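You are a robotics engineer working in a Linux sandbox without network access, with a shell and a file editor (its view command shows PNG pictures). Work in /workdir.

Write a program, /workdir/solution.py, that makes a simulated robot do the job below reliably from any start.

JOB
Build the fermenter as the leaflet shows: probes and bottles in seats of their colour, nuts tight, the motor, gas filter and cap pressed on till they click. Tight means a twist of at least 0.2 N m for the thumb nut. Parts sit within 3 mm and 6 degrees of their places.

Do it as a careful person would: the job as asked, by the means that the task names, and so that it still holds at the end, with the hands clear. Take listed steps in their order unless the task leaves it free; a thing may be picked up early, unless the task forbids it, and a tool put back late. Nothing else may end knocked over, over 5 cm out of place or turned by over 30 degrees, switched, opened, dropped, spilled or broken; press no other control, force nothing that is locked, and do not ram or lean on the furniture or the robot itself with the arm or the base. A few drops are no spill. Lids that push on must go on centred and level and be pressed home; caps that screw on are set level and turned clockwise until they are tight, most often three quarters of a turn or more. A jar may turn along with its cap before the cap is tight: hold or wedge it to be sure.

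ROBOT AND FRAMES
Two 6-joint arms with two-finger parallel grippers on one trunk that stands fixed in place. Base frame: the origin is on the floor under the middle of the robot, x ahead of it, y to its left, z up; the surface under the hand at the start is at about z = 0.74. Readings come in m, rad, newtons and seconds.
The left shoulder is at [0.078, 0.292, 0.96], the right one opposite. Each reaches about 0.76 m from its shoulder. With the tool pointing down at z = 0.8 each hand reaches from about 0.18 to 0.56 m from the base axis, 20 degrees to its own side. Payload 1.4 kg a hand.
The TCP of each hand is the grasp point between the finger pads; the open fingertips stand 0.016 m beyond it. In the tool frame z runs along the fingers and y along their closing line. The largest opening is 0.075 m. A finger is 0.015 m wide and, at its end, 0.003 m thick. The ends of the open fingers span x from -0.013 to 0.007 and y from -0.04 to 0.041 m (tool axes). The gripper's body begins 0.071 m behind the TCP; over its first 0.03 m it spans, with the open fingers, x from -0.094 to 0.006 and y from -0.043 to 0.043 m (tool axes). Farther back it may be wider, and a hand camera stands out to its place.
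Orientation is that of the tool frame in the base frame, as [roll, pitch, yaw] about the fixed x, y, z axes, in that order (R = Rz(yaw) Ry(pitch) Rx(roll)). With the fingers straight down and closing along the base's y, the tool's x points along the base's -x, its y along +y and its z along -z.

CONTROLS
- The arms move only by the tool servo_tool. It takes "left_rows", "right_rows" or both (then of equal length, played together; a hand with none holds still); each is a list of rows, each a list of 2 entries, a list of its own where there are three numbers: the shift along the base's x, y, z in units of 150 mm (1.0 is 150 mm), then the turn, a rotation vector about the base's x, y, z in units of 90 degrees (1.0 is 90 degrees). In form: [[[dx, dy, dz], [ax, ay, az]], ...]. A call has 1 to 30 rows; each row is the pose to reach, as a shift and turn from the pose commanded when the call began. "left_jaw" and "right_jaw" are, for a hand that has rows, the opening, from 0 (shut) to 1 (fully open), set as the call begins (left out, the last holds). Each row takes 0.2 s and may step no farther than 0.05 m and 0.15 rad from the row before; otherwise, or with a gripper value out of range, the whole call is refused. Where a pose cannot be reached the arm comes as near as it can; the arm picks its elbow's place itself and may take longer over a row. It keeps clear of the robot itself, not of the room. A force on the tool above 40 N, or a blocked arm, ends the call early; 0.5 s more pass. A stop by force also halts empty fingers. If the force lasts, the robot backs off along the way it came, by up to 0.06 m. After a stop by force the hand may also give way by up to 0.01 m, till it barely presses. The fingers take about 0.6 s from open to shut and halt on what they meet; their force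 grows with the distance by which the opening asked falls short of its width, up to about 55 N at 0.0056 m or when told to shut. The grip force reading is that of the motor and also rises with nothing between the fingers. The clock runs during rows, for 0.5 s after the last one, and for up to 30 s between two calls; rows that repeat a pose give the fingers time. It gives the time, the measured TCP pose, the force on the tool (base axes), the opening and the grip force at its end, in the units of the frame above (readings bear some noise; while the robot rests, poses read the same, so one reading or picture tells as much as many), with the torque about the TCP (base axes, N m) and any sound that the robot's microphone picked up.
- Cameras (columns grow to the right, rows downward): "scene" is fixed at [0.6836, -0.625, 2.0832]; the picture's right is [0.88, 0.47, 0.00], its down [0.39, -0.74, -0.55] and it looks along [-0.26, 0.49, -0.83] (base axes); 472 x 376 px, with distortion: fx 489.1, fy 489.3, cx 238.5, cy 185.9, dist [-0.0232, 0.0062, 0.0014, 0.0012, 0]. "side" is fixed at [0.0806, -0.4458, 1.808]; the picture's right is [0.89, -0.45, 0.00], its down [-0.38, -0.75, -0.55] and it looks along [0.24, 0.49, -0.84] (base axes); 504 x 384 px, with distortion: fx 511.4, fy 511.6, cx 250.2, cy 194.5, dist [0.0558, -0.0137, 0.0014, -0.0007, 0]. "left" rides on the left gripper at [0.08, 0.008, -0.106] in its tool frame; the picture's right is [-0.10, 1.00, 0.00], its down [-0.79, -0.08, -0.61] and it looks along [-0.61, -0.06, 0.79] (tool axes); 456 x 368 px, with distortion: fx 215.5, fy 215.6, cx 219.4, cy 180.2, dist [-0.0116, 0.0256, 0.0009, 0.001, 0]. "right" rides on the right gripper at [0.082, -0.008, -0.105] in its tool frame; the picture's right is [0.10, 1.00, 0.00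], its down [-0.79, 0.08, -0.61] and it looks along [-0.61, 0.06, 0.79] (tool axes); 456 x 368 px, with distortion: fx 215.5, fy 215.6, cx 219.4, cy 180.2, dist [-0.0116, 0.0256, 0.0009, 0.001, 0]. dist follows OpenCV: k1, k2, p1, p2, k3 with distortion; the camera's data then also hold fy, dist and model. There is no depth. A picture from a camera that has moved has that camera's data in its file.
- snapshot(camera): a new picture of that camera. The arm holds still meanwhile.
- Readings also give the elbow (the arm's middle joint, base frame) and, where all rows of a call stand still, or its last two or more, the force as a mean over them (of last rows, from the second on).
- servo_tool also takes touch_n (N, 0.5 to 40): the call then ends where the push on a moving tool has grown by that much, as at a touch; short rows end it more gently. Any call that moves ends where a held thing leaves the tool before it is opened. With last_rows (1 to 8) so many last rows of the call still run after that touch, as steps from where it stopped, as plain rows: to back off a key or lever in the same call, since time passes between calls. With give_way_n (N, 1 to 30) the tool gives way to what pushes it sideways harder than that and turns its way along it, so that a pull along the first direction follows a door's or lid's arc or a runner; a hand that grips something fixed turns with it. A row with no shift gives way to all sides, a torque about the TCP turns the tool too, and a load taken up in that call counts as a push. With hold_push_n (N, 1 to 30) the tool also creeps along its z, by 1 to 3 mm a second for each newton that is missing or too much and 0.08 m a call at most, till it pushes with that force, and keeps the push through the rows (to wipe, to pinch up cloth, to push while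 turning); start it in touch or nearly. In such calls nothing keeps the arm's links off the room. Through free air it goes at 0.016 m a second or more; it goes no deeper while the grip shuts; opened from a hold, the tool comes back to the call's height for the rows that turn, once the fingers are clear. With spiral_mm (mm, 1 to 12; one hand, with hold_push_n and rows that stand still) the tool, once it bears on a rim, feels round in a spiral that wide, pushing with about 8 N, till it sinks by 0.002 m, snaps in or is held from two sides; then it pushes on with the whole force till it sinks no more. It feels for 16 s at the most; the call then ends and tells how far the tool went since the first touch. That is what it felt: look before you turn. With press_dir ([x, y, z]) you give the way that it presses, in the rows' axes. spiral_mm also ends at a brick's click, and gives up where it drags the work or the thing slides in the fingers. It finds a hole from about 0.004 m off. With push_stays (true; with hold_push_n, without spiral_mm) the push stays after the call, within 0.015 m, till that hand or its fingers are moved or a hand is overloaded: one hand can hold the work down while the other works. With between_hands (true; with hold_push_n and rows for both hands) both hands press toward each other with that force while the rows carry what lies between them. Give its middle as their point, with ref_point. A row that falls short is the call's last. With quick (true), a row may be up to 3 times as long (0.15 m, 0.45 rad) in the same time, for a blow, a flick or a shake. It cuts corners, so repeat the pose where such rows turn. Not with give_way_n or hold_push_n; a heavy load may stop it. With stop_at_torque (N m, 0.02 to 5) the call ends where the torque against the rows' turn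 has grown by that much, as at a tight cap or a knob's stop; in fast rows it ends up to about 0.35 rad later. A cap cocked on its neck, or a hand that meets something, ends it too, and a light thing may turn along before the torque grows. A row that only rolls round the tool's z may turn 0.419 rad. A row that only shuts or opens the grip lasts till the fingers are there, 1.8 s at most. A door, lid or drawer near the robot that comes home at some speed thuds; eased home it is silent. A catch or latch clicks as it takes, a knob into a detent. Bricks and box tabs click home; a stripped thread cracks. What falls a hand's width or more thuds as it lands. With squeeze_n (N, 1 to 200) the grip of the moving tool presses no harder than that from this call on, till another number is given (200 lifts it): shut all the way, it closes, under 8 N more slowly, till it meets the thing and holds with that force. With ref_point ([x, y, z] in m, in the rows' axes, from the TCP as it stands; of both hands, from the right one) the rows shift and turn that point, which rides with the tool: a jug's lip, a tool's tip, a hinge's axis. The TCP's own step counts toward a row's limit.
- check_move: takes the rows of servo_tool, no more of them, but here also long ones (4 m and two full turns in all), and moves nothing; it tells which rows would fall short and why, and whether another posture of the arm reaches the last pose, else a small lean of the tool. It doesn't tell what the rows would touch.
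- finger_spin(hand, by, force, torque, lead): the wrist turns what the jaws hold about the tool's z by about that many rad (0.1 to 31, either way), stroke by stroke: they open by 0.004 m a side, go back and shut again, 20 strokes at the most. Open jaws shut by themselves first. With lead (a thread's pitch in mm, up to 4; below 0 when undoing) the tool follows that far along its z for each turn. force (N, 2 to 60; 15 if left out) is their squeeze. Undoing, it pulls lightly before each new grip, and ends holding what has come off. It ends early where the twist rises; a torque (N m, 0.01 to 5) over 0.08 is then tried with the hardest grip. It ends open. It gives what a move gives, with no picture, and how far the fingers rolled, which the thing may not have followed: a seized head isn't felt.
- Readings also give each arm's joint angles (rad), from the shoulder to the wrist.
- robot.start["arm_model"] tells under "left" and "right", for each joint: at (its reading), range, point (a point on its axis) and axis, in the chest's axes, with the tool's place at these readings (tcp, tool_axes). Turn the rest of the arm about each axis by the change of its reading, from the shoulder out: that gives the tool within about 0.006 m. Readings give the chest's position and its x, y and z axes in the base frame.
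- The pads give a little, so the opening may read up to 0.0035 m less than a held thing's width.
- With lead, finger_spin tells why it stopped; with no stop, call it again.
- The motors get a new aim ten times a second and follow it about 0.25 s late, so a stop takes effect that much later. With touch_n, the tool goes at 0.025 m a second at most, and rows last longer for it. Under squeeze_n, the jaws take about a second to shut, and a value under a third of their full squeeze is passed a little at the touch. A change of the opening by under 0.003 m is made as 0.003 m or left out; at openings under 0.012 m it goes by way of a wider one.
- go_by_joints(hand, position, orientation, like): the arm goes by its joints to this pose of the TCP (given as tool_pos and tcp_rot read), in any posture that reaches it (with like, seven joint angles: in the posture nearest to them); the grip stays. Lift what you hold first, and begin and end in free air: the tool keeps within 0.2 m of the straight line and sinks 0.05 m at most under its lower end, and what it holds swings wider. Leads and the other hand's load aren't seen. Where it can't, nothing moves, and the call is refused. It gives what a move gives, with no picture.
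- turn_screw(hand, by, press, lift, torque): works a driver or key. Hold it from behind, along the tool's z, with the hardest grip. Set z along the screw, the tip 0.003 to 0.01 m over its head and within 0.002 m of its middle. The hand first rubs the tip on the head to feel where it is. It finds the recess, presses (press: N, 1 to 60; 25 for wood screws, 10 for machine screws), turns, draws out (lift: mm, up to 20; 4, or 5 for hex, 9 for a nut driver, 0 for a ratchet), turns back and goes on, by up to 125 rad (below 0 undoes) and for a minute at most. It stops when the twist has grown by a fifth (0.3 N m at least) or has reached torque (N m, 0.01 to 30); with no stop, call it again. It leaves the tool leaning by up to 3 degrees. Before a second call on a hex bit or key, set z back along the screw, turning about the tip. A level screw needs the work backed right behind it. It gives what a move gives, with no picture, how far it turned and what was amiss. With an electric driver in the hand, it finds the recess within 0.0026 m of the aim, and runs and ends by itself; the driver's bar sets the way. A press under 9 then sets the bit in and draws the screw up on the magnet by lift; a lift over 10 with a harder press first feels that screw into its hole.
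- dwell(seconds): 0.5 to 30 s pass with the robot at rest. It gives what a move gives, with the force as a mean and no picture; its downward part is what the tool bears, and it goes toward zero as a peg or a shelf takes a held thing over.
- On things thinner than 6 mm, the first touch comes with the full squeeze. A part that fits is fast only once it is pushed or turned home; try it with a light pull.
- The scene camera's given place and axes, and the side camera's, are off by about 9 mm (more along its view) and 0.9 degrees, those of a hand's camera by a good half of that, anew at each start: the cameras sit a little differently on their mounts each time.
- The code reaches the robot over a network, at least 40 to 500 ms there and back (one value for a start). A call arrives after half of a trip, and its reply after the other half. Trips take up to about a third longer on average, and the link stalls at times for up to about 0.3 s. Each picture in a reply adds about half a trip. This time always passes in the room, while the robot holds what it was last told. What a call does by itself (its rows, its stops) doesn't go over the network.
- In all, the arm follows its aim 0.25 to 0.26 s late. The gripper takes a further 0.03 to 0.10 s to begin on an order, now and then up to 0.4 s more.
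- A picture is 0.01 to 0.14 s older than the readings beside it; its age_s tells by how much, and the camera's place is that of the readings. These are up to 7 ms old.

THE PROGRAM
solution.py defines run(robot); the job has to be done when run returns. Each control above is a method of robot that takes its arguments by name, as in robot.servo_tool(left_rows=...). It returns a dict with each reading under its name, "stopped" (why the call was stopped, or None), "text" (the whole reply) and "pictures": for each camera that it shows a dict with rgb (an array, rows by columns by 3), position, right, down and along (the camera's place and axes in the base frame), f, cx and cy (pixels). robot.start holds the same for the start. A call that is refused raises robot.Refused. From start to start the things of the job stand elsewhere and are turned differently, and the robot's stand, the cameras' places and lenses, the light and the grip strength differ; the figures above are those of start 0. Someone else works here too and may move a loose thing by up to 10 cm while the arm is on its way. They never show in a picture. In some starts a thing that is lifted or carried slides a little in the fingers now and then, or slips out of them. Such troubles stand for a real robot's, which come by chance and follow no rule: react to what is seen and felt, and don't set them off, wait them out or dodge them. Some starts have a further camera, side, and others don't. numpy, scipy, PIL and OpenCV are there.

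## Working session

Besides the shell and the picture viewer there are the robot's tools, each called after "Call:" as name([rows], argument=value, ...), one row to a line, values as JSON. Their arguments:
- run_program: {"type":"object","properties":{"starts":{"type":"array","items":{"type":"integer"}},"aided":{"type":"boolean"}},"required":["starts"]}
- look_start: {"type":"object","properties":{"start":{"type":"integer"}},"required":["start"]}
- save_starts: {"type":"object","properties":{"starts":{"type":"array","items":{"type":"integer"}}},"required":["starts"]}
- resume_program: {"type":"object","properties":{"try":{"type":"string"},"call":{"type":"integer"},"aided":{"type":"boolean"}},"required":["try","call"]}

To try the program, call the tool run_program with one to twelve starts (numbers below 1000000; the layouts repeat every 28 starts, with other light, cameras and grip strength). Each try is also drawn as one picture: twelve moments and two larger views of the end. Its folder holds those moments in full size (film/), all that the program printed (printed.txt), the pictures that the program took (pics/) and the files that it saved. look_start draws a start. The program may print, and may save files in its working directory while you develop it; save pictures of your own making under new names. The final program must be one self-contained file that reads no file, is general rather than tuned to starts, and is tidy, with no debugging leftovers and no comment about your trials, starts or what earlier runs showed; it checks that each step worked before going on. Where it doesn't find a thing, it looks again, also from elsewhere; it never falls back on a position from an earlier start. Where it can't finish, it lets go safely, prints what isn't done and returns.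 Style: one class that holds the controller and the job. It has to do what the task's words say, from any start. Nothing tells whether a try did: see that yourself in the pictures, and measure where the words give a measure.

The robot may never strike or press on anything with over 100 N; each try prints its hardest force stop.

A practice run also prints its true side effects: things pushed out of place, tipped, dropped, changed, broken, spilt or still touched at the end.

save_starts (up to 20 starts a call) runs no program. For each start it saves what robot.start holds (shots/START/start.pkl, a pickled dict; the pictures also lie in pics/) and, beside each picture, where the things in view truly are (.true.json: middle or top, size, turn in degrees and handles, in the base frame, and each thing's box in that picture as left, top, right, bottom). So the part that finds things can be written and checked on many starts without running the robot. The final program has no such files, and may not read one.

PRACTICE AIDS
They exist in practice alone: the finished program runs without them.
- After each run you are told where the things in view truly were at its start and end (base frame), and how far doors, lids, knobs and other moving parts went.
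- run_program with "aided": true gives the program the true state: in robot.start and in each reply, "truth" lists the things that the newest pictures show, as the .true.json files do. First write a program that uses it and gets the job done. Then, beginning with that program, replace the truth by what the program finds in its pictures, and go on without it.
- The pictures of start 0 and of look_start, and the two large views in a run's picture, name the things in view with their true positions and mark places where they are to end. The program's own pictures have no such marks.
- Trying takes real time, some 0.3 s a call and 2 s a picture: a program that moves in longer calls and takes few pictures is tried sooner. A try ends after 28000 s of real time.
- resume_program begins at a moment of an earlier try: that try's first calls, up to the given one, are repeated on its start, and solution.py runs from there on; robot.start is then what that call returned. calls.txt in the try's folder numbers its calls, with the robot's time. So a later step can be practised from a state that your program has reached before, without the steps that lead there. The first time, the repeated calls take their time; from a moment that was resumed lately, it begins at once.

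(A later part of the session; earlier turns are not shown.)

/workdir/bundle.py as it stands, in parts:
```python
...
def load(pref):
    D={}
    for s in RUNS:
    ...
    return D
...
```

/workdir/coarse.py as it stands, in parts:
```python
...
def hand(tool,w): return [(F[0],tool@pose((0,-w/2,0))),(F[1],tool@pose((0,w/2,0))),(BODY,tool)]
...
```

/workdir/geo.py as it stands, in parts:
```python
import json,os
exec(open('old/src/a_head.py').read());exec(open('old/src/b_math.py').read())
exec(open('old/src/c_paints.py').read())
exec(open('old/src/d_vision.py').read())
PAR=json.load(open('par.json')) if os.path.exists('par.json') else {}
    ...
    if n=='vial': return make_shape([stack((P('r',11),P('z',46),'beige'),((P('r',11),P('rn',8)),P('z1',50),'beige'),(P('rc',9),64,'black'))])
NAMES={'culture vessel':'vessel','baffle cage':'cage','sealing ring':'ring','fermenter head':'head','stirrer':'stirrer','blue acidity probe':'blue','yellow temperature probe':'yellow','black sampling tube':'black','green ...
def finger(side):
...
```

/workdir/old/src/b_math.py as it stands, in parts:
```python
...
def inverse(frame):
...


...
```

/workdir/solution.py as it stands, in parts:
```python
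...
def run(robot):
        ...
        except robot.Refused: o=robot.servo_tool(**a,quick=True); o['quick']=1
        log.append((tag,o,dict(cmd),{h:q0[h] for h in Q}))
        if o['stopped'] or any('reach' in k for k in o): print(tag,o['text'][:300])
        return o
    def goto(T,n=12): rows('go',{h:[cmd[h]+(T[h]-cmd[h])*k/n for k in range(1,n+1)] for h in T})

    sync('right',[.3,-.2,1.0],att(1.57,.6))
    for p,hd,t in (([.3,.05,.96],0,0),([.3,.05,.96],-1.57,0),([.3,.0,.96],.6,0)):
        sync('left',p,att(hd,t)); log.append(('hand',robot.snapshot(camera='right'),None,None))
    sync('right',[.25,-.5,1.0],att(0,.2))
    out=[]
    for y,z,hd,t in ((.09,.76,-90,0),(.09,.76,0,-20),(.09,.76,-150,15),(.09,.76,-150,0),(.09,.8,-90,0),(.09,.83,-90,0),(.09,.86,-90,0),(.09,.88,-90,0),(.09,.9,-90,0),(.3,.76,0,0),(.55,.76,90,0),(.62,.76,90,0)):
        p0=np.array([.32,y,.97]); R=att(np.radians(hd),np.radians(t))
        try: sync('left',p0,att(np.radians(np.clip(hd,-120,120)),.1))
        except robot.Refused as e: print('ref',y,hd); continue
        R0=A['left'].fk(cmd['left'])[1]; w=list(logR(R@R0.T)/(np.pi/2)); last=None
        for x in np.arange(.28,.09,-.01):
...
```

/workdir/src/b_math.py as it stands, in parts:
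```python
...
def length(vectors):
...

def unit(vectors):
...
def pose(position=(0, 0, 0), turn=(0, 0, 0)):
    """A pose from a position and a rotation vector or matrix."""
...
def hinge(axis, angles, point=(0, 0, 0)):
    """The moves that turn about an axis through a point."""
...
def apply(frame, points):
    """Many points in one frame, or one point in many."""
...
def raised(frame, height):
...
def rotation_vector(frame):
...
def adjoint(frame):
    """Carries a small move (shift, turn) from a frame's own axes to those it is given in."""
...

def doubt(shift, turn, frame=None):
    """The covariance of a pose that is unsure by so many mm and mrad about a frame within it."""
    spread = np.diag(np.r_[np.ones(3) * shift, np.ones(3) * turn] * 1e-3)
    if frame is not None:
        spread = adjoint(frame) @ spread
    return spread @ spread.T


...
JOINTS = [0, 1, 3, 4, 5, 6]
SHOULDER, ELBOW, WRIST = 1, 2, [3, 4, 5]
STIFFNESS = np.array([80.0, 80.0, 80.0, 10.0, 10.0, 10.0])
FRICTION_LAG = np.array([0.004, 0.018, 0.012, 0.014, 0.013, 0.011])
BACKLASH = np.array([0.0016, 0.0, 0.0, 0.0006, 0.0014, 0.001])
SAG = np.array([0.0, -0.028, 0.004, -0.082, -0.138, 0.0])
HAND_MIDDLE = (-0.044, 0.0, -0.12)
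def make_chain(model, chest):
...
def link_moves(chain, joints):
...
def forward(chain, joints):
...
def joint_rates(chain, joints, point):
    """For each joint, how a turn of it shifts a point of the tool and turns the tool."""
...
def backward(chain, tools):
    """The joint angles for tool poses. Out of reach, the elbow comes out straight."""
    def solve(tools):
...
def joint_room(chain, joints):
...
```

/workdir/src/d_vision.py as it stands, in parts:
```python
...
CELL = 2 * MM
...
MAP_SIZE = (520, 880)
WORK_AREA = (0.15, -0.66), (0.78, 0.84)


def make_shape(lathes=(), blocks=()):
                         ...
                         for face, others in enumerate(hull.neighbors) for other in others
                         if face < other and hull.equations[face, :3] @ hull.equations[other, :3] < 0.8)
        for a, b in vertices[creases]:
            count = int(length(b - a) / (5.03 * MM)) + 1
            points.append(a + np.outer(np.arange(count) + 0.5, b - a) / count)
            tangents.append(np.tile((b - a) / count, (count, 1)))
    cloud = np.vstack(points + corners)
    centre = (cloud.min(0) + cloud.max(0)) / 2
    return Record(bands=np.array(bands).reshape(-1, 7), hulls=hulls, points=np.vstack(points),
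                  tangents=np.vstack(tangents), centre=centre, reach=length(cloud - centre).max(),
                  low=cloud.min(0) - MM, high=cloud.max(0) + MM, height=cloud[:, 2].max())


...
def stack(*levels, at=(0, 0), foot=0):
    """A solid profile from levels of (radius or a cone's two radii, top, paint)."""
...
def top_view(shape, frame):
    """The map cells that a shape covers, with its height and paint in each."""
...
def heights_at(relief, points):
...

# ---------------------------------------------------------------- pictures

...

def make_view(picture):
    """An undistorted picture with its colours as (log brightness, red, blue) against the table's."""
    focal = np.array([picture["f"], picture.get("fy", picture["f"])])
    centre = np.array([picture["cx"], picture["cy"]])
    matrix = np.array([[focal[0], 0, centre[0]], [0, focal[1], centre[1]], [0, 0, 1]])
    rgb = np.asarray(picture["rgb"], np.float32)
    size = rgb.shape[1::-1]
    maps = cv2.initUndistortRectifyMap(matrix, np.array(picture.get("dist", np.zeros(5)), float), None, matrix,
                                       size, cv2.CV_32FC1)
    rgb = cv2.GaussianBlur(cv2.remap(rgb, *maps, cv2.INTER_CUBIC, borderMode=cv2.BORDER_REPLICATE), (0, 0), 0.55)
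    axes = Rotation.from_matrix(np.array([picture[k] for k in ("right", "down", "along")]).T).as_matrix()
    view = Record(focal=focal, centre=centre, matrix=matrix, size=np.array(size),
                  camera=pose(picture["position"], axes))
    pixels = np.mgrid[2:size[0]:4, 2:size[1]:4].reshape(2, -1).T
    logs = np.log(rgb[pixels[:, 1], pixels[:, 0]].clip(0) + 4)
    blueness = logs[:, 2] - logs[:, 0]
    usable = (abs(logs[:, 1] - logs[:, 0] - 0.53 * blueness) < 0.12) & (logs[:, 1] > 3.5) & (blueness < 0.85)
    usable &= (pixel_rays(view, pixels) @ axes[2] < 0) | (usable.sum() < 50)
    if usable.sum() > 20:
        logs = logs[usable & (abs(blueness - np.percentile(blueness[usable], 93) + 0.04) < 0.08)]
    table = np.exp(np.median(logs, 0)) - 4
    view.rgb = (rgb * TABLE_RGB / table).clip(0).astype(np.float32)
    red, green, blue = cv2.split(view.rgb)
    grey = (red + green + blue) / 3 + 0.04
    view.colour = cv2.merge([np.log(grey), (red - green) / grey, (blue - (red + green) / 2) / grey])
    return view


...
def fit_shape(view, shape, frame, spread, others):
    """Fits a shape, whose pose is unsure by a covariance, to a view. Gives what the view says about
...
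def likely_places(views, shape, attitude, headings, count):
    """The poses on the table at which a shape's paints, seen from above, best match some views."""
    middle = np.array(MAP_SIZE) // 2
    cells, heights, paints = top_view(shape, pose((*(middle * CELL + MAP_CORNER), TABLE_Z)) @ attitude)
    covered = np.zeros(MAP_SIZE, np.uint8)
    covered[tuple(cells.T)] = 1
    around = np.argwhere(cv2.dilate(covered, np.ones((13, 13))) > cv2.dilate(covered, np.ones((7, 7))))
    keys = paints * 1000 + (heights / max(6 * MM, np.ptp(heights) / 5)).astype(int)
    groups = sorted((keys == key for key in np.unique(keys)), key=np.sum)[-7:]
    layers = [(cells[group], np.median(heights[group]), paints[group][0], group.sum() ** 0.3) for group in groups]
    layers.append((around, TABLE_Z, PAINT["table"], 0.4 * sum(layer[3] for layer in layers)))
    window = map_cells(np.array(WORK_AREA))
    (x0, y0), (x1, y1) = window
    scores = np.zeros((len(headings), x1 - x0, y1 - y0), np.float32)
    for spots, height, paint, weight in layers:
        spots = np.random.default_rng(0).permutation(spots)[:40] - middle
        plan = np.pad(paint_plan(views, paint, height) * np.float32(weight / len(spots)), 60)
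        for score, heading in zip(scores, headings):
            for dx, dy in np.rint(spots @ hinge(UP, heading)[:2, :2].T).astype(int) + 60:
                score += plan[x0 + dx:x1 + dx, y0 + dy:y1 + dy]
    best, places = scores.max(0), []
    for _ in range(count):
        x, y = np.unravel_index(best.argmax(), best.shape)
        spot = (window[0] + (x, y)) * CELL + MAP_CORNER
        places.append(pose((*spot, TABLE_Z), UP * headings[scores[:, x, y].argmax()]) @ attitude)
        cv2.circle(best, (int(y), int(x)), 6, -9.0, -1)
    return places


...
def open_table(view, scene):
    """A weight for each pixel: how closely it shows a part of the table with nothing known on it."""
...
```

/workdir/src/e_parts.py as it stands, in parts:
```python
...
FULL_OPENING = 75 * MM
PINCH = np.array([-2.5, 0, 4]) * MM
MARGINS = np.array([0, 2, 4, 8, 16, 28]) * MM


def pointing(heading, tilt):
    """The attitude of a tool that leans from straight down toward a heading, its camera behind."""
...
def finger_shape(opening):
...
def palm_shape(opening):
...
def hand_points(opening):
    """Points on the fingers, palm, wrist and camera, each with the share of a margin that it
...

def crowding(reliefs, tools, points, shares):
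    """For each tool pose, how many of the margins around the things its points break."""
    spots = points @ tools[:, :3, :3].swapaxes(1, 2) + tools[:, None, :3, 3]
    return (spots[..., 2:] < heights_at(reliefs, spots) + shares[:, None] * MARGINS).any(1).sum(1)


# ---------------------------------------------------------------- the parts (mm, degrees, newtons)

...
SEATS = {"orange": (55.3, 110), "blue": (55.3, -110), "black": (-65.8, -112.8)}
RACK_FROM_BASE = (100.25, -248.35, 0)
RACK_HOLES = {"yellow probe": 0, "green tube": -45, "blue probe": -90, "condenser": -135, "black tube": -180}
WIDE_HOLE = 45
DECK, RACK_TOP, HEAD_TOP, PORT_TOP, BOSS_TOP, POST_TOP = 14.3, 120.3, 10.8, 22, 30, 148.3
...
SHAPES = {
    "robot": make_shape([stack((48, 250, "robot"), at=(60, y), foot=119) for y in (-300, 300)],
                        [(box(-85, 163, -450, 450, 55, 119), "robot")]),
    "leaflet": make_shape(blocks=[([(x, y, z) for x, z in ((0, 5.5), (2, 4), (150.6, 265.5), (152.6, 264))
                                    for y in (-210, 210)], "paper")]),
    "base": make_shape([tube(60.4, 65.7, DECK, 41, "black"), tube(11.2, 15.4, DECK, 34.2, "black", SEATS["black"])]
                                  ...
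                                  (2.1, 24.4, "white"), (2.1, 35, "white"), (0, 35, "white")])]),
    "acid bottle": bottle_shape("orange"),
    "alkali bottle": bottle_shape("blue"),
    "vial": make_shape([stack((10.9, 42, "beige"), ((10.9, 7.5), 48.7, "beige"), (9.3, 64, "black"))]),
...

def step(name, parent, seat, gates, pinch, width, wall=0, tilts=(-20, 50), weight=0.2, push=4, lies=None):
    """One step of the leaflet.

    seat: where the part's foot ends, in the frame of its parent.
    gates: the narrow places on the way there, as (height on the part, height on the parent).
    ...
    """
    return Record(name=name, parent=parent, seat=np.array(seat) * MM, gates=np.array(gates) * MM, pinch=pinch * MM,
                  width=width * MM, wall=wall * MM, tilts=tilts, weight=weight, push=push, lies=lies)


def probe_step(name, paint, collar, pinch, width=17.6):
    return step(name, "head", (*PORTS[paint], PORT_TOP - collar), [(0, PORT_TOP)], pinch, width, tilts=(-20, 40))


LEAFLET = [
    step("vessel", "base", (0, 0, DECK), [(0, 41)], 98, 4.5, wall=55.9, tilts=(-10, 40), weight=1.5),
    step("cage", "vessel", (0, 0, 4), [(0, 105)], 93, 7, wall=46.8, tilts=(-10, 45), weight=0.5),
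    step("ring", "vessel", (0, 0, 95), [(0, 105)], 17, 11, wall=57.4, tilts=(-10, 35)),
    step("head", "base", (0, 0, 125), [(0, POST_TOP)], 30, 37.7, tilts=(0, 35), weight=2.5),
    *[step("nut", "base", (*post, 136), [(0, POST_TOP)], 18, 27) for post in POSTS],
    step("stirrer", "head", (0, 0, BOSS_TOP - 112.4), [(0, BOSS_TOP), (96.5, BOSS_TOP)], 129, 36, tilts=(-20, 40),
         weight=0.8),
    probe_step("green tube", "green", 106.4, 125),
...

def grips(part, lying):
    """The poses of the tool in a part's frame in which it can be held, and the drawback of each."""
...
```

View /workdir/v/a.png

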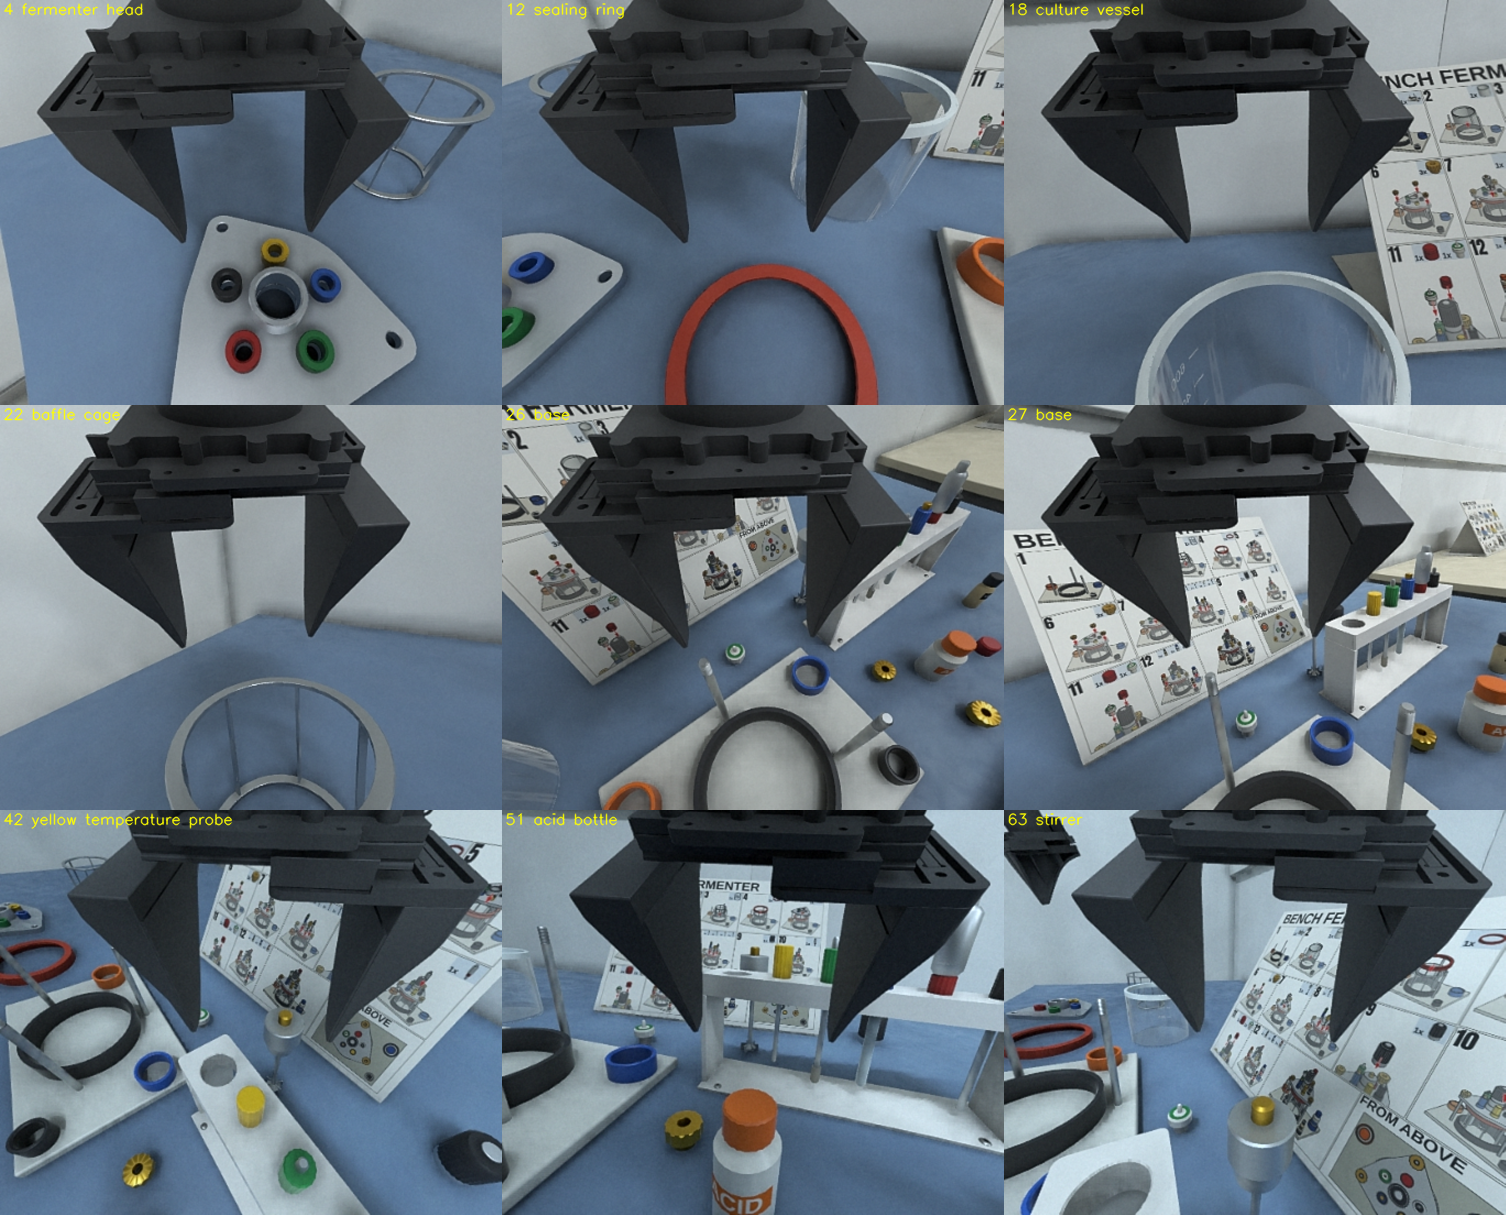

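```bash
cd /workdir; df -h . | tail -1
python - <<'E'
import re
p='src/b_math.py'; s=open(p).read()
s=s.replace('''def doubt(shift''','''def frame_of(node):
    """The pose in the base frame of a node, which has a parent node and a local pose."""
    return np.eye(4) if node is None else frame_of(node.parent) @ node.local


def doubt(shift''')
s+='''

def even_rows(chain, path, stride):
    """The joint angles, after the first of a path, that step the tool by at most a stride."""
    rows = []
    for start, end in zip(path, path[1:]):
        tools = forward(chain, np.linspace(start, end, 9))
        steps = inverse(tools[:-1]) @ tools[1:]
        longest = max(length(steps[:, :3, 3]).max(), length(rotation_vector(steps)).max() / 3)
        rows.extend(np.linspace(start, end, int(8 * longest / stride) + 2)[1:])
    return np.array(rows)
'''
open(p,'w').write(s)
p='src/d_vision.py'; s=open(p).read()
s=s.replace("np.float32(weight / len(spots)), 60)","np.float32(weight / len(spots)), 160)").replace(".astype(int) + 60:",".astype(int) + 160:")
s+='''

def reliefs_of(tops):
    """Height maps of top views, widened by each of the margins."""
    relief = np.full(MAP_SIZE, TABLE_Z, np.float32)
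    for cells, heights, _ in tops:
        np.maximum.at(relief, tuple(cells.T), heights.astype(np.float32))
    layers = [relief]
    for radius in np.rint(np.diff(MARGINS) / CELL).astype(int):
        brush = np.hypot(*np.mgrid[-radius:radius + 1, -radius:radius + 1]) < radius + 0.3
        layers.append(cv2.dilate(layers[-1], brush.astype(np.uint8)))
    return cv2.merge(layers)


def visibility(cameras, spots, relief):
    """How well each spot shows, past the hand and over a relief, from each pose of a hand camera."""
    sights = cameras[:, None, :3, 3] - spots
    x, y, z = np.moveaxis(-sights @ cameras[:, :3, :3], -1, 0)
    shown = (abs(x) < 0.92 * z) & (y < -0.2 * z) & (y > -0.76 * z)
    which, spot = np.nonzero(shown)
    slopes = sights[which, spot] / sights[which, spot, 2:]
    for height in (0.02, 0.04, 0.06, 0.08, 0.095, 0.105, 0.13, 0.17):
        points = spots[spot] + height * slopes
        shown[which, spot] &= heights_at(relief, points) < points[:, 2]
    return shown * np.clip((0.62 - length(sights)) / 0.22, 0, 1)
'''
s=s.replace("WORK_AREA = (0.15, -0.66), (0.78, 0.84)\n","WORK_AREA = (0.15, -0.66), (0.78, 0.84)\nMARGINS = np.array([0, 2, 4, 8, 16, 28]) * MM\n")
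open(p,'w').write(s)
p='src/e_parts.py'; s=open(p).read()
s=s.replace("MARGINS = np.array([0, 2, 4, 8, 16, 28]) * MM\n","CROWDING_COST = np.array([0, 0.3, 1, 3, 8, 20, 500])\nWOBBLE = doubt(0.5, 2)\n")
a=s.index("def crowding("); b=s.index("# ---------------------------------------------------------------- the parts")
s=s[:a]+'''def forearm_points(chain):
    along = chain.points[3] - chain.points[2]
    around = hinge(unit(along), np.arange(6) * 60 * DEG)[:, :3, :3] @ chain.axes[2] * 38 * MM
    return np.vstack([chain.points[2] + share * along + around for share in np.linspace(0, 1, 9)])


def scatter(frames, points):
    """Many points in each of many frames."""
    return points @ frames[:, :3, :3].swapaxes(1, 2) + frames[:, None, :3, 3]


def crowding(reliefs, spots, shares=1.0):
    """For each set of spots, the cost of the narrowest margin around the things that it breaks."""
    broken = spots[..., 2:] < heights_at(reliefs, spots) + np.outer(shares, MARGINS).astype(np.float32)
    return CROWDING_COST[broken.any(1).sum(1)]


'''+s[b:]
open(p,'w').write(s)
E
cat > src/f_state.py <<'E'


def require(condition, complaint):
    if not condition:
        raise RuntimeError(complaint)


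class Builder:
    """The controller and the job."""

    def __init__(self, robot):
        self.robot = robot
        self.random = np.random.default_rng(0)
        self.nodes, self.covariance, self.views = [], np.zeros((0, 0)), []
        self.arms = [self.add_arm(name, robot.start) for name in HANDS]
        self.read(robot.start)
        for arm in self.arms:
            arm.camera.local = inverse(forward(arm.chain, arm.joints)) @ camera_pose(robot.start["pictures"][arm.name])
        self.things = [self.add_thing(name) for name in ("robot", "base", "rack", "leaflet")]
        self.trunk, self.base, self.rack, self.leaflet = self.things
        self.trunk.known = True
        self.parts = [self.add_thing(part.name, part) for part in LEAFLET]
        self.things += self.parts

    # ------------------------------------------------------------ what is where (the Kalman filter)

    def add_node(self, parent, spread, **fields):
        node = Record(slot=slice(len(self.covariance), len(self.covariance) + 6), basis=np.eye(6), **fields)
        self.nodes.append(node)
        self.covariance = np.pad(self.covariance, (0, 6))
        self.attach(node, parent, np.eye(4), spread)
        return node

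    def add_thing(self, name, part=None):
        return self.add_node(None, 0, name=name, part=part, shape=SHAPES[name], known=False, seen=False, done=False,
                             play=None, top=None, top_frame=0)

    def add_arm(self, name, start):
        """An arm is a chain of nodes, one for each kind of error, from its stand to its camera."""
        chain = make_chain(start["arm_model"][name], start["chest position"])
        stand = self.add_node(None, doubt((8, 4, 3), (5, 14, 5), pose(chain.points[0])))
        links = self.add_node(stand, doubt(12, 45))
        flange = self.add_node(links, doubt(1.5, 6))
        tool = self.add_node(flange, WOBBLE)
        camera = self.add_node(tool, doubt((4, 4, 7), 6))
        return Record(name=name, chain=chain, stand=stand, links=links, flange=flange, tool=tool, camera=camera,
                      joints=chain.at, aim=chain.at, offsets=np.zeros(6), slack=np.zeros(6), held=None,
                      lag=np.array([FRICTION_LAG, FRICTION_LAG]), in_step=False, parked=False)

    def attach(self, node, parent, local, spread):
        """Sets a node anew, forgetting what was known of it."""
        node.parent, node.local = parent, local
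        self.covariance[node.slot] = self.covariance[:, node.slot] = 0
        self.covariance[node.slot, node.slot] = spread

    def rates(self, node):
        """How the errors of all nodes move one of them."""
        rates = np.zeros((6, len(self.covariance)))
        while node:
            rates[:, node.slot] = adjoint(frame_of(node)) @ node.basis
            node = node.parent
        return rates

    def bending(self, arm, joints):
        """How far the joints truly stand from their readings."""
        return arm.offsets + arm.slack + SAG * joint_rates(arm.chain, joints, HAND_MIDDLE)[..., 2]

    def pose_links(self, arm):
        joints = arm.joints + self.bending(arm, arm.joints)
        arm.links.local = forward(arm.chain, joints)
        rates = joint_rates(arm.chain, joints, (0, 0, 0)).reshape(6, 2, 3)
        arm.links.basis = (rates @ arm.links.local[:3, :3]).reshape(6, 6).T

    def tools_at(self, arm, joints):
        bent = joints + self.bending(arm, joints)
        return arm.stand.local @ forward(arm.chain, bent) @ arm.flange.local @ arm.tool.local

    def joints_for(self, arm, tools):
        bent = backward(arm.chain, inverse(arm.stand.local) @ tools @ inverse(arm.flange.local @ arm.tool.local))
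        return bent - self.bending(arm, bent - self.bending(arm, bent))

    def read(self, reply):
        """Takes in a reply's readings. What was learnt of an arm's wobble fades as it moves."""
        for arm in self.arms:
            reading = {key.removeprefix(arm.name + "_"): value for key, value in reply.items()}
            tool = pose(reading["tool_pos"], Rotation.from_euler("xyz", reading["tcp_rot"]).as_matrix())
            joints = np.array(reading["joint angles"])[JOINTS]
            joints += np.clip(backward(arm.chain, tool) - joints, -0.006, 0.006)
            moved, arm.joints = joints - arm.joints, joints
            arm.slack = np.clip(arm.slack - moved, -BACKLASH, BACKLASH)
            arm.opening, arm.force, arm.moment = reading["opening"], reading["ft_force"], reading["moment"]
            keep, wobble = np.exp(-length(moved) / 0.8), arm.tool
            wobble.local = pose(keep * wobble.local[:3, 3], keep * rotation_vector(wobble.local))
            self.covariance[wobble.slot] *= keep
            self.covariance[:, wobble.slot] *= keep
            self.covariance[wobble.slot, wobble.slot] += (1 - keep ** 2) * WOBBLE
            self.pose_links(arm)

    def scene(self, view, without=None):
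        things = [(thing.shape, frame_of(thing)) for thing in self.things if thing.known and thing is not without]
        return things + [(shape, view.camera @ view.tool) for shape in view.hand]

    def spread_in_view(self, arm, node, frame):
        """How the errors of all nodes move a node against a camera, and the covariance of that."""
        rates = adjoint(inverse(frame)) @ (self.rates(node) - self.rates(arm.camera))
        return rates, rates @ self.covariance @ rates.T

    def correct(self, rates, spread, fit):
        gain = self.covariance @ rates.T @ inverse(np.eye(6) + fit.information @ spread)
        change = gain @ fit.pull
        self.covariance -= gain @ fit.information @ (rates @ self.covariance)
        self.covariance = (self.covariance + self.covariance.T) / 2
        for node in self.nodes:
            node.local = node.local @ pose(*change[node.slot].reshape(2, 3))
        for arm in self.arms:
            arm.offsets = arm.offsets + change[arm.links.slot]
            self.pose_links(arm)

    def observe(self, arm, view, thing):
        """Fits a thing to the newest view, and corrects everything by it if it shows as it should."""
        frame, others = frame_of(thing), self.scene(view, thing)
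        rates, spread = self.spread_in_view(arm, thing, frame)
        distance = length(apply(frame, thing.shape.centre) - view.camera[:3, 3])
        spread += doubt(distance, distance / thing.shape.reach, pose(thing.shape.centre)) * 0.4
        fit = fit_shape(view, thing.shape, frame, spread, others)
        if thing.play is not None and fit.evidence > 8 and (thing is arm.held or fit.support < 0.6):
            shifted = fit_shape(view, thing.shape, frame, spread + thing.play, others)
            if shifted.support > max(fit.support + 0.03 + 1 / fit.evidence, 0.5):
                fit, spread = shifted, spread + thing.play
                self.covariance[thing.slot, thing.slot] += thing.play
        thing.seen = fit.support > 0.38
        thing.missed = fit.support < 0.25 and fit.evidence > 10 and distance < 0.35
        if thing.seen:
            self.correct(rates, spread, fit)
            view.camera = frame_of(arm.camera)
        return fit

    def look(self, arm):
        """Takes a picture and corrects everything by the known things in it."""
        view = make_view(self.robot.snapshot(camera=arm.name)["pictures"][arm.name])
        view.camera, view.tool, view.arm = frame_of(arm.camera), inverse(arm.camera.local), arm
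        view.hand = finger_shape(arm.opening), palm_shape(arm.opening)
        for thing in [self.base, self.rack] + self.parts:
            thing.seen = thing.missed = False
            x, y, z = middle = apply(inverse(view.camera) @ frame_of(thing), thing.shape.centre)
            reach = thing.shape.reach
            if thing.known and max(abs(x), abs(y) * 1.2) < z + 1.5 * reach and length(middle) < 0.35 + 2 * reach:
                self.observe(arm, view, thing)
        view.spread = self.spread_in_view(arm, None, np.eye(4))[1]
        return view
E
cat > src/g_motion.py <<'E'

    # ------------------------------------------------------------ moving an arm

    def play(self, arm, aims, opening=None, **options):
        """Sends joint aims as rows of tool poses. Returns the text of the replies."""
        aims = np.clip(aims, arm.chain.low, arm.chain.high)
        aims = even_rows(arm.chain, [arm.aim, *aims], 47 * MM)
        if opening is not None:
            options[arm.name + "_jaw"] = float(np.clip(opening / FULL_OPENING, 0, 1))
        arm.parked, text = False, ""
        for batch in np.array_split(aims, (len(aims) + 23) // 24):
            start, tools = forward(arm.chain, arm.aim), forward(arm.chain, batch)
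            shifts, turns = tools[:, :3, 3] - start[:3, 3], rotation_vector(tools @ inverse(start))
            options[arm.name + "_rows"] = np.stack([shifts / 0.15, turns / (90 * DEG)], 1).tolist()
            reply = self.robot.servo_tool(**options)
            self.read(reply)
            arm.aim, text = batch[-1], text + reply["text"]
            if reply["stopped"] or any("out of reach" in key for key in reply):
                arm.aim, arm.in_step = arm.joints, False
                raise RuntimeError(f"the {arm.name} arm was stopped: {reply['stopped'] or 'out of reach'}")
        return text

    def fall_in_step(self, arm):
        """Rows count from the commanded pose, so that pose is first set to a known one."""
        aim = np.clip(arm.joints, arm.chain.low, arm.chain.high)
        tool = forward(arm.chain, aim)
        angles = Rotation.from_matrix(tool[:3, :3]).as_euler("xyz")
        self.read(self.robot.go_by_joints(hand=arm.name, position=tool[:3, 3].tolist(), orientation=angles.tolist(),
                                          like=np.insert(aim, 2, 0).tolist()))
        arm.aim, arm.in_step = aim, True

    def bias(self, arm, joints, push=0.0):
        """How far the soft joints are aimed past their places to bear what is held and to push it down."""
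        if not arm.held:
            return -push * joint_rates(arm.chain, joints, PINCH)[..., 2] / STIFFNESS
        middle = apply(arm.held.local, (0, 0, arm.held.shape.centre[2]))
        return (arm.held.part.weight - push) * joint_rates(arm.chain, joints, middle)[..., 2] / STIFFNESS

    def glide(self, arm, path, stride, opening=None, free=True):
        """Follows a path of joint angles with each aim ahead by its joint's friction, which free moves measure."""
        rows = even_rows(arm.chain, [arm.joints, *path], stride)
        steps = np.diff([arm.joints, *rows], axis=0)
        ways = np.clip(steps / 0.0008, -1, 1)
        centred = rows + self.bias(arm, rows)
        aims = centred + ways * np.where(ways > 0, *arm.lag)
        self.play(arm, [*aims, aims[-1], aims[-1], centred[-1]], opening)
        if free:
            short = np.clip((rows[-1] - arm.joints) * ways[-1], -0.008, 0.008)
            steady = np.array([(steps[-3:] > 0.004).all(0), (steps[-3:] < -0.004).all(0)]) & (len(rows) > 2)
            arm.lag = np.clip(arm.lag + 0.4 * short * steady, 0, 2.5 * FRICTION_LAG)

    def slide(self, arm, goal, stride=10 * MM, opening=None, free=True):
        """Moves the tool straight to a pose."""
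        start = frame_of(arm.tool)
        move = inverse(start) @ goal
        shares = np.linspace(0, 1, int(length(move[:3, 3]) / stride) + 2)[1:]
        tools = np.array([start @ pose(share * move[:3, 3], share * rotation_vector(move)) for share in shares])
        self.glide(arm, self.joints_for(arm, tools), 1.2 * stride, opening, free)

    def steer(self, arm, miss, tolerance, joints=WRIST[:2]):
        """Nudges wrist joints, which yield smoothly to short pulses, until a function of the tool pose is near zero."""
        threshold = np.full(len(joints), 0.009)
        for _ in range(8):
            misses = np.array([miss(tool) for tool in self.tools_at(arm, arm.joints + 1e-3 * np.eye(7, 6))])
            if length(misses[6]) < tolerance:
                break
            wanted = np.clip(np.linalg.solve((misses[joints] - misses[6]).T, -1e-3 * misses[6]), -0.04, 0.04)
            pulse, before = np.zeros(6), arm.joints
            pulse[joints] = (wanted / 0.7 + np.sign(wanted) * threshold) * (abs(wanted) > 2 * tolerance)
            self.play(arm, before + self.bias(arm, before) + np.outer((1, 1, 0.3), pulse))
            short = (wanted - (arm.joints - before)[joints]) * np.sign(pulse[joints])
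            threshold = np.clip(threshold + np.clip(1.2 * short, -0.003, 0.003), 0.003, 0.03)

    def set_jaws(self, arm, opening, squeeze=200):
        """Moves the fingers while the arm rests without strain."""
        self.play(arm, [arm.joints] * (8 if opening == 0 else 4), opening, squeeze_n=squeeze)

    def reliefs(self, without=None):
        things = [thing for thing in self.things
                  if thing.known and thing is not without and all(thing is not arm.held for arm in self.arms)]
        for thing in things:
            frame = frame_of(thing)
            if abs((frame - thing.top_frame) * (0.1, 0.1, 0.1, 1)).max() > 0.5 * MM:
                thing.top, thing.top_frame = top_view(thing.shape, frame), frame
        return reliefs_of(thing.top for thing in things)

    def hazard(self, arm, joints, opening, reliefs, passing=False):
        """The cost of how near the arm comes to things, at each of some joint angles."""
        points, shares = hand_points(opening)
        tools, moves = self.tools_at(arm, joints), link_moves(arm.chain, joints)
        cost = crowding(reliefs, scatter(tools, points), 1.0 if passing else shares)
        cost += crowding(reliefs, scatter(arm.stand.local @ moves[ELBOW], forearm_points(arm.chain)))
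        near = np.flatnonzero(tools[:, 0, 3] < 0.33)
        as_read = scatter(moves[-1][near] @ arm.chain.tool, points)
        cost[near] += CROWDING_COST[-1] * (abs(as_read) < TRUNK_GUARD).all(2).any(1)
        if passing and arm.held:
            cost += crowding(reliefs, scatter(tools @ arm.held.local, arm.held.shape.skin))
        return cost

    def awkwardness(self, arm, tools, opening, reliefs, passing=False):
        """The cost of tool poses, for the joints and for what stands near; infinite where one won't do."""
        joints = self.joints_for(arm, tools)
        room = joint_room(arm.chain, joints)
        cost = np.where(room > 0.04, 5 * np.clip(1 - room / 0.25, 0, 1) ** 2, np.inf)
        cost += 4 * (joints[:, 4] - np.pi / 2) ** 2
        for batch in np.array_split(np.flatnonzero(room > 0.04), len(tools) // 300 + 1):
            if len(batch):
                cost[batch] += self.hazard(arm, joints[batch], opening, reliefs, passing)
        return np.where(cost < CROWDING_COST[-1], cost, np.inf)

    def travel(self, arm, goal, opening=None):
        """Takes the tool up, across and down to a pose, with the other arm out of the way."""
        for other in self.arms:
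            if other is not arm:
                self.park(other)
        self.cross(arm, goal, opening)

    def park(self, arm):
        if not arm.parked:
            side = np.sign(arm.chain.points[0, 1])
            self.cross(arm, pose((0.22, 0.56 * side, 1.04)) @ pointing(side, 0.3))
            arm.parked = True

    def cross(self, arm, goal, opening=None):
        if not arm.in_step:
            self.fall_in_step(arm)
        reliefs, width, ladders = self.reliefs(), max(arm.opening, opening or 0), []
        for tool in (frame_of(arm.tool), goal):
            lifts = np.arange(0, max(1.3 - tool[2, 3], 0.01), 0.025)
            rungs = self.joints_for(arm, np.array([raised(tool, lift) for lift in lifts]))
            rungs = np.clip(rungs, arm.chain.low + 0.03, arm.chain.high - 0.03)
            costs = np.cumsum(self.hazard(arm, rungs, width, reliefs, True) + 0.02)
            ladders.append(Record(rungs=rungs, costs=costs, heights=tool[2, 3] + lifts))
        up, down = ladders
        routes = []
        for height in np.arange(min(up.heights[0], down.heights[0]), 1.3, 0.025):
            i, j = (abs(ladder.heights - height).argmin() for ladder in ladders)
            hazard = self.hazard(arm, even_rows(arm.chain, [up.rungs[i], down.rungs[j]], 0.015), width, reliefs, True)
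            routes.append((up.costs[i] + 2 * hazard.sum() + down.costs[j], i, j))
            if not hazard.any():
                break
        _, i, j = min(routes)
        if opening is not None and i > 0:
            self.glide(arm, up.rungs[1:i + 1], 35 * MM)
            i = 0
        self.glide(arm, [*up.rungs[1:i + 1], *down.rungs[j::-1]], 35 * MM, opening)
E
cat > src/h_search.py <<'E'

    # ------------------------------------------------------------ finding things

    def best_view(self, arm, spots, wanted, earlier=()):
        """The high pose, unlike some earlier ones, that shows most of the wanted spots, and how well it shows each."""
        count, shoulder = 900, arm.chain.points[0]
        bearing, radius, height, twist, tilt = self.random.uniform((-1.3, 0.2, 0.98, -1.7, -0.3),
                                                                   (1.3, 0.5, 1.06, 1.7, 0.6), (count, 5)).T
        tools = pointing(bearing + twist, tilt) @ hinge((1, 0, 0), self.random.uniform(-0.4, 0.4, count))
        tools[:, :3, 3] = np.c_[shoulder[0] + radius * np.cos(bearing), shoulder[1] + radius * np.sin(bearing), height]
        reliefs = self.reliefs()
        tools = tools[self.awkwardness(arm, tools, FULL_OPENING, reliefs, True) < 2.5]
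        shown = visibility(tools @ arm.camera.local, spots, reliefs[..., 0])
        gain = shown @ wanted
        for joints in earlier:
            gain *= np.minimum(length((self.joints_for(arm, tools) - joints) * (1, 1, 1, 1, 2, 1)), 1.5)
        return tools[gain.argmax()], shown[gain.argmax()]

    def keep_view(self, arm):
        view = self.look(arm)
        view.open = open_table(view, self.scene(view))
        self.views = self.views[-17:] + [view]
        return view

    def calibrate(self, arm):
        """Learns an arm's errors from views of its own fingers and of the base."""
        spots, earlier = np.mgrid[-0.1:0.11:0.04, -0.14:0.15:0.04, 0.05:0.06].reshape(3, -1).T, []
        for _ in range(14):
            middle = frame_of(self.base)[:3, 3] if self.base.known else (*np.mean(WORK_AREA, 0), TABLE_Z)
            around = middle + spots * (1 if self.base.known else (2, 2, 1))
            self.travel(arm, self.best_view(arm, around, np.ones(len(spots)), earlier)[0], FULL_OPENING)
            self.views = []
            view = self.keep_view(arm)
            if not self.base.known and self.locate(self.base):
                self.observe(arm, view, self.base)
                self.base.known = self.base.seen
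            rates, spread = self.spread_in_view(arm, arm.tool, frame_of(arm.tool))
            spread += doubt(0.2, 3)
            fit = fit_shape(view, view.hand[0], frame_of(arm.tool), spread, self.scene(view)[:-2] + self.scene(view)[-1:])
            if fit.support > 0.5:
                self.correct(rates, spread, fit)
            if self.base.seen:
                earlier.append(arm.joints)
            if len(earlier) == 4:
                return
        raise RuntimeError("the base is not to be seen")

    def weigh(self, thing, frame, spread):
        """Fits a thing near a pose to the kept views. Returns how well they bear it out, and the fitted pose."""
        def remoteness(view):
            x, y, z = middle = apply(inverse(view.camera) @ frame, thing.shape.centre)
            return length(middle) + (max(abs(x), 1.2 * abs(y)) > z + thing.shape.reach)

        trust = evidence = count = 0
        for view in sorted(self.views, key=remoteness):
            if remoteness(view) > 0.55 + 2 * thing.shape.reach or count == 4:
                break
            to_thing = adjoint(inverse(frame))
            unsure = spread + (doubt(1, 4) if self.base.known else to_thing @ view.spread @ to_thing.T)
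            fit = fit_shape(view, thing.shape, frame, unsure, self.scene(view, thing))
            trust, evidence = trust + fit.support * fit.evidence, evidence + fit.evidence
            count += fit.evidence > 0
            if fit.support > 0.4:
                frame = frame @ pose(*(spread @ np.linalg.solve(unsure, fit.move)).reshape(2, 3))
                spread = spread * 0.3
        return trust / (evidence + 4), frame

    def candidates(self, thing, lying):
        """Poses at which a thing may be, with the node that each rests on and how unsure it is."""
        if thing.part and thing.part.hangs and not lying:
            for berth in self.rack_berths(thing):
                yield self.rack, frame_of(self.rack) @ berth.seat, doubt((1, 1, 0.3), (15, 15, 0), pose(UP * thing.part.hangs))
            if thing.name != "stirrer":
                return
        attitude = thing.part.lies if lying else np.eye(4)
        headings = np.arange(0, 360, 6) if lying or thing.name == "head" else [0] if thing.part else np.arange(-24, 25, 3)
        for frame in likely_places(self.views, thing.shape, attitude, np.multiply(headings, DEG), 4):
            reach = 5 if thing.part else 15
            yield None, frame, doubt((reach, reach, 0.2), (1, 1, 60 * (len(headings) > 1)), inverse(attitude))

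    def locate(self, thing):
        """Looks for a thing in the kept views."""
        best = Record(score=0)
        for lying in (False, True):
            if lying and (best.score > 0.65 or not thing.part or thing.part.lies is None):
                break
            for parent, frame, spread in self.candidates(thing, lying):
                score, frame = self.weigh(thing, frame, spread)
                if score > best.score:
                    best = Record(score=score, parent=parent, frame=frame, spread=spread)
        if best.score > 0.42:
            self.attach(thing, best.parent, inverse(frame_of(best.parent)) @ best.frame,
                        best.spread * (9 if thing is self.base else 1))
            thing.known, thing.play = True, best.spread if thing.part else None
            for view in self.views:
                view.open = np.minimum(view.open, open_table(view, [(thing.shape, best.frame)]))
        return thing.known

    def locate_all(self):
        missing = sorted((thing for thing in self.things if not thing.known), key=lambda thing: SEARCH_ORDER.index(thing.name))
        return all([self.locate(thing) for thing in missing])

    def table_spots(self):
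        (x0, y0), (x1, y1) = WORK_AREA
        spots = np.mgrid[x0:x1:0.025, y0:y1:0.025, TABLE_Z + 0.012:1].reshape(3, -1).T
        reach = np.min([length((spots - arm.chain.points[0])[:, :2]) for arm in self.arms], 0)
        return spots[(reach < 0.72) & (heights_at(self.reliefs()[..., 3], spots) < spots[:, 2])]

    def survey(self):
        """Looks over the whole table, and again from elsewhere, until everything is found."""
        self.views = []
        for _ in range(3):
            spots = self.table_spots()
            wanted = np.ones(len(spots))
            for arm in sorted(self.arms, key=lambda arm: arm.parked):
                own = np.where(spots[:, 1] * arm.chain.points[0, 1] > 0, 1, 0.4)
                for _ in range(7):
                    tool, shown = self.best_view(arm, spots, wanted * own)
                    self.travel(arm, tool, FULL_OPENING)
                    self.keep_view(arm)
                    wanted *= 1 - 0.8 * shown
                    for fixture in (self.rack, self.leaflet):
                        if not fixture.known and len(self.views) > 2 and self.locate(fixture):
                            wanted *= heights_at(self.reliefs()[..., 3], spots) < spots[:, 2]
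            if self.locate_all():
                return
E
cat > src/i_job.py <<'E'

    # ------------------------------------------------------------ the job

    def rack_berths(self, thing):
        holes = [WIDE_HOLE] if thing.name == "stirrer" else RACK_HOLES
        taken = [other.local[1, 3] for other in self.parts if other.known and other.parent is self.rack]
        return [Record(parent=self.rack, seat=pose((0, hole * MM, RACK_TOP * MM - thing.part.hangs)))
                for hole in holes if all(abs(hole * MM - y) > 20 * MM for y in taken)]

    def build(self):
        for arm in self.arms:
            self.fall_in_step(arm)
            tool = frame_of(arm.tool)
            if tool[2, 3] < 0.98:
                self.slide(arm, raised(tool, 0.99 - tool[2, 3]), 25 * MM)
        for arm in self.arms:
            self.calibrate(arm)
        self.survey()


def run(robot):
    Builder(robot).build()
E
python - <<'E'
p='/workdir/src/d_vision.py'; s=open(p).read()
s=s.replace('''def make_view(picture):''','''def camera_pose(picture):
    axes = np.transpose([picture[key] for key in ("right", "down", "along")])
    return pose(picture["position"], Rotation.from_matrix(axes).as_matrix())


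def make_view(picture):''')
s=s.replace('''    axes = Rotation.from_matrix(np.array([picture[k] for k in ("right", "down", "along")]).T).as_matrix()
    view = Record(focal=focal, centre=centre, matrix=matrix, size=np.array(size),
                  camera=pose(picture["position"], axes))
''','''    view = Record(focal=focal, centre=centre, matrix=matrix, size=np.array(size), camera=camera_pose(picture))
''').replace("@ axes[2] < 0)","@ view.camera[2, :3] < 0)")
s=s.replace('''    return Record(bands=np.array(bands).reshape(-1, 7), hulls=hulls, points=np.vstack(points),
''','''    skin = np.vstack([cloud[::4], cloud[::4] * (1, 1, 0)]) if cloud[:, 2].min() > 10 * MM else cloud[::3]
    return Record(bands=np.array(bands).reshape(-1, 7), hulls=hulls, points=np.vstack(points), skin=skin,
''')
open(p,'w').write(s)
p='/workdir/src/e_parts.py'; s=open(p).read()
s=s.replace('''RACK_FROM_BASE = (100.25, -248.35, 0)
RACK_HOLES = {"yellow probe": 0, "green tube": -45, "blue probe": -90, "condenser": -135, "black tube": -180}
''','''RACK_HOLES = 0, -45, -90, -135, -180
''')
s=s.replace("WOBBLE = doubt(0.5, 2)\n","WOBBLE = doubt(0.5, 2)\nTRUNK_GUARD = 0.169, 0.456, 0.864\n")
s=s.replace("push=4, lies=None):","push=4, lies=None,\n         hangs=0):")
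s=s.replace("push=push, lies=lies)","push=push, hangs=hangs * MM,\n                  lies=lies and pose((-pinch * MM / 2, 0, lies[0] * MM), (0, (90 - lies[1]) * DEG, 0)))")
s=s.replace("pinch, width, tilts=(-20, 40))","pinch, width, tilts=(-20, 40),\n                hangs=collar)")
s=s.replace("         weight=0.8),","         weight=0.8, hangs=112.4, lies=(8.2, 4.9)),")
s=s.replace('''def grips(part''','''SEARCH_ORDER = ["base", "rack", "leaflet", "condenser", "yellow probe", "green tube", "blue probe", "black tube", "ring",
                "head", "vessel", "cage", "acid bottle", "alkali bottle", "motor", "stirrer", "vial", "filter", "cap", "nut"]


def grips(part''').replace("]\n\n\nSEARCH","]\nSEARCH")
open(p,'w').write(s)
E
cat > dev.py <<'E'


# ================= development wrapper
import pickle, time, traceback, sys, os
np.set_printoptions(precision=1, suppress=True, linewidth=200)
cv2.setNumThreads(1)
TRUE={'vessel':'culture vessel','cage':'baffle cage','ring':'sealing ring','head':'fermenter head','nut':'thumb nut','stirrer':'stirrer','green tube':'green gas tube','black tube':'black sampling tube','blue probe':'blue acidity probe','yellow probe':'yellow temperature probe','motor':'stirrer motor','condenser':'red condenser','filter':'gas filter','acid bottle':'acid bottle','alkali bottle':'alkali bottle','vial':'inoculum vial'}
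D=Record(calls=0,pics=0,t=0,fits=[],log=None,last=None,reply=None,depth=0)
def say(*a):
    print(f'[{D.calls} p{D.pics} {D.t:.0f}s c{time.process_time():.0f}]'+' '*D.depth,*a,file=D.log,flush=True)
class Spy:
    def __init__(s,r): s.r=r; s.start=r.start; s.Refused=r.Refused
    def __getattr__(s,n):
        def f(**k):
            D.calls+=1
            try: o=getattr(s.r,n)(**k)
            except s.Refused as e: say('REFUSED',n,e); raise
            D.t=o.get('time_s',D.t)
            if n=='snapshot': D.pics+=1; D.last=o
            else:
                D.reply=o
                odd=[(x,o[x]) for x in o if not x.startswith(('left_','right_','chest')) and x not in('text','time_s','pictures','truth') and o[x] is not None]
                if odd: say('REPLY',str(odd)[:300])
                pickle.dump((D.calls,n,k,{x:v for x,v in o.items() if x not in('pictures','text')}),D.cf); D.cf.flush()
            return o
        return f
def patch(name):
    def deco(g):
        old=getattr(Builder,name,None)
        if old: setattr(Builder,name,lambda s,*a,**k:g(old,s,*a,**k))
    return deco
@patch('observe')
def _(old,s,arm,view,thing,*a,**k):
    f0=frame_of(thing); c0=view.camera; sp=s.spread_in_view(arm,thing,f0)[1]
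    fit=old(s,arm,view,thing,*a,**k); D.fits.append(dict(name=thing.name,i=s.things.index(thing),f0=f0,c0=c0,spread=sp,play=thing.play,fit=fit)); return fit
@patch('look')
def _(old,s,arm,*a,**k):
    D.fits=[]
    try: return old(s,arm,*a,**k)
    finally:
        p=dict(D.last['pictures'][arm.name]); p['rgb']=cv2.imencode('.png',np.asarray(p['rgb'],np.uint8))[1]
        pickle.dump(dict(n=D.pics,call=D.calls,arm=arm.name,pic=p,camera=frame_of(arm.camera),tool=frame_of(arm.tool),opening=arm.opening,joints=arm.joints,held=arm.held and s.things.index(arm.held),things=[(t.name,frame_of(t),t.known) for t in s.things],fits=D.fits,truth=D.last.get('truth')),D.lf); D.lf.flush()
        say('look',arm.name[0],' '.join(f"{f['name'][:6]}:{f['fit'].support:.2f}/{f['fit'].evidence:.0f}/{getattr(f['fit'],'shift',0):.1f}" for f in D.fits if f['fit'].evidence))
@patch('weigh')
def _(old,s,thing,*a):
    r=old(s,thing,*a); D.w.append(f'{r[0]:.2f}@{r[1][0,3]*1e3:.0f},{r[1][1,3]*1e3:.0f}'); return r
@patch('locate')
def _(old,s,thing,*a,**k):
    D.w=[]; r=old(s,thing,*a,**k); c=apply(frame_of(thing),(0,0,thing.shape.height/2))
    e=[c-np.array(t['centre']) for t in D.truth if t['name']==TRUE.get(thing.name)]
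    say('locate',thing.name,r,*D.w,'err',min(e,key=length)*1e3 if e and r else ''); return r
def dump(s,name):
    d=dict(s.__dict__); d.pop('robot'); d['views']=[]; pickle.dump((d,D.calls,D.pics),open(name,'wb'))
exec(open('/workdir/dev2.py').read())
def run(robot):
    D.log=open('log.txt','w'); D.lf=open('looks.pkl','wb'); D.cf=open('calls.pkl','wb')
    st=int(os.getcwd().split('start')[-1].split('_')[0]); D.start=st; D.truth=robot.start.get('truth') or []
    if not D.truth:
        import json,glob
        for f in glob.glob(f'/workdir/shots/{st%28}/pics/*.true.json'):
            j=json.load(open(f)); D.truth+=j if isinstance(j,list) else j.get('things',[])
    try:
        if robot.start.get('time_s',1)>0.5:
            s=Builder.__new__(Builder); d,D.calls,D.pics=pickle.load(open(open('/workdir/resume.txt').read().strip(),'rb')); s.__dict__.update(d); s.robot=Spy(robot)
            for t,p in zip(s.parts,LEAFLET): t.part=p
            for t in s.things: t.shape=SHAPES[t.name]
            resumed(s)
        else:
            s=Builder(Spy(robot)); s.build()
    except SystemExit: pass
    except Exception: say(traceback.format_exc()); print(traceback.format_exc()[-700:])
    import resource; say('END mem',resource.getrusage(0).ru_maxrss//1000)
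E
cat > dev2.py <<'E'
@patch('survey')
def _(old,s):
    old(s)
    for a in s.arms: say(a.name,'off',a.offsets*1e3,'stand',a.stand.local[:3,3]*1e3,'flange',a.flange.local[:3,3]*1e3,rotation_vector(a.flange.local)*1e3,'lag',a.lag.ravel()*1e3)
    say('base',frame_of(s.base)[:3,3]*1e3,'rack',(inverse(frame_of(s.base))@frame_of(s.rack))[:3,3]*1e3,'leaflet',(inverse(frame_of(s.base))@frame_of(s.leaflet))[:3,3]*1e3)
E
cat > mk.sh <<'E'
cd /workdir; cat src/*.py > prog.py
if [ "$1" = dev ]; then (echo 'import os; os.environ["OPENBLAS_NUM_THREADS"]="1"'; cat prog.py dev.py) > solution.py; else cp prog.py solution.py; fi
python -c "import solution"
E
chmod +x mk.sh; ./mk.sh dev; head -c 400 shots/0/pics/*scene.true.json
```

```text
/dev/vda        252G  1.8G   80G   3% /
{"time_s": 0.0, "things": [{"name": "culture vessel", "centre": [0.447, 0.425, 0.792], "size": [0.116, 0.116, 0.105], "yaw": -85.0, "tilt": 0, "foot_top_z": [0.74, 0.845], "box": [308, 114, 346, 161]}, {"name": "baffle cage", "centre": [0.528, 0.635, 0.784], "size": [0.102, 0.102, 0.088], "yaw": 178.0, "tilt": 0, "foot_top_z": [0.74, 0.828], "box": [353, 87, 387, 125]}, {"name": "sealing ring", "c
```

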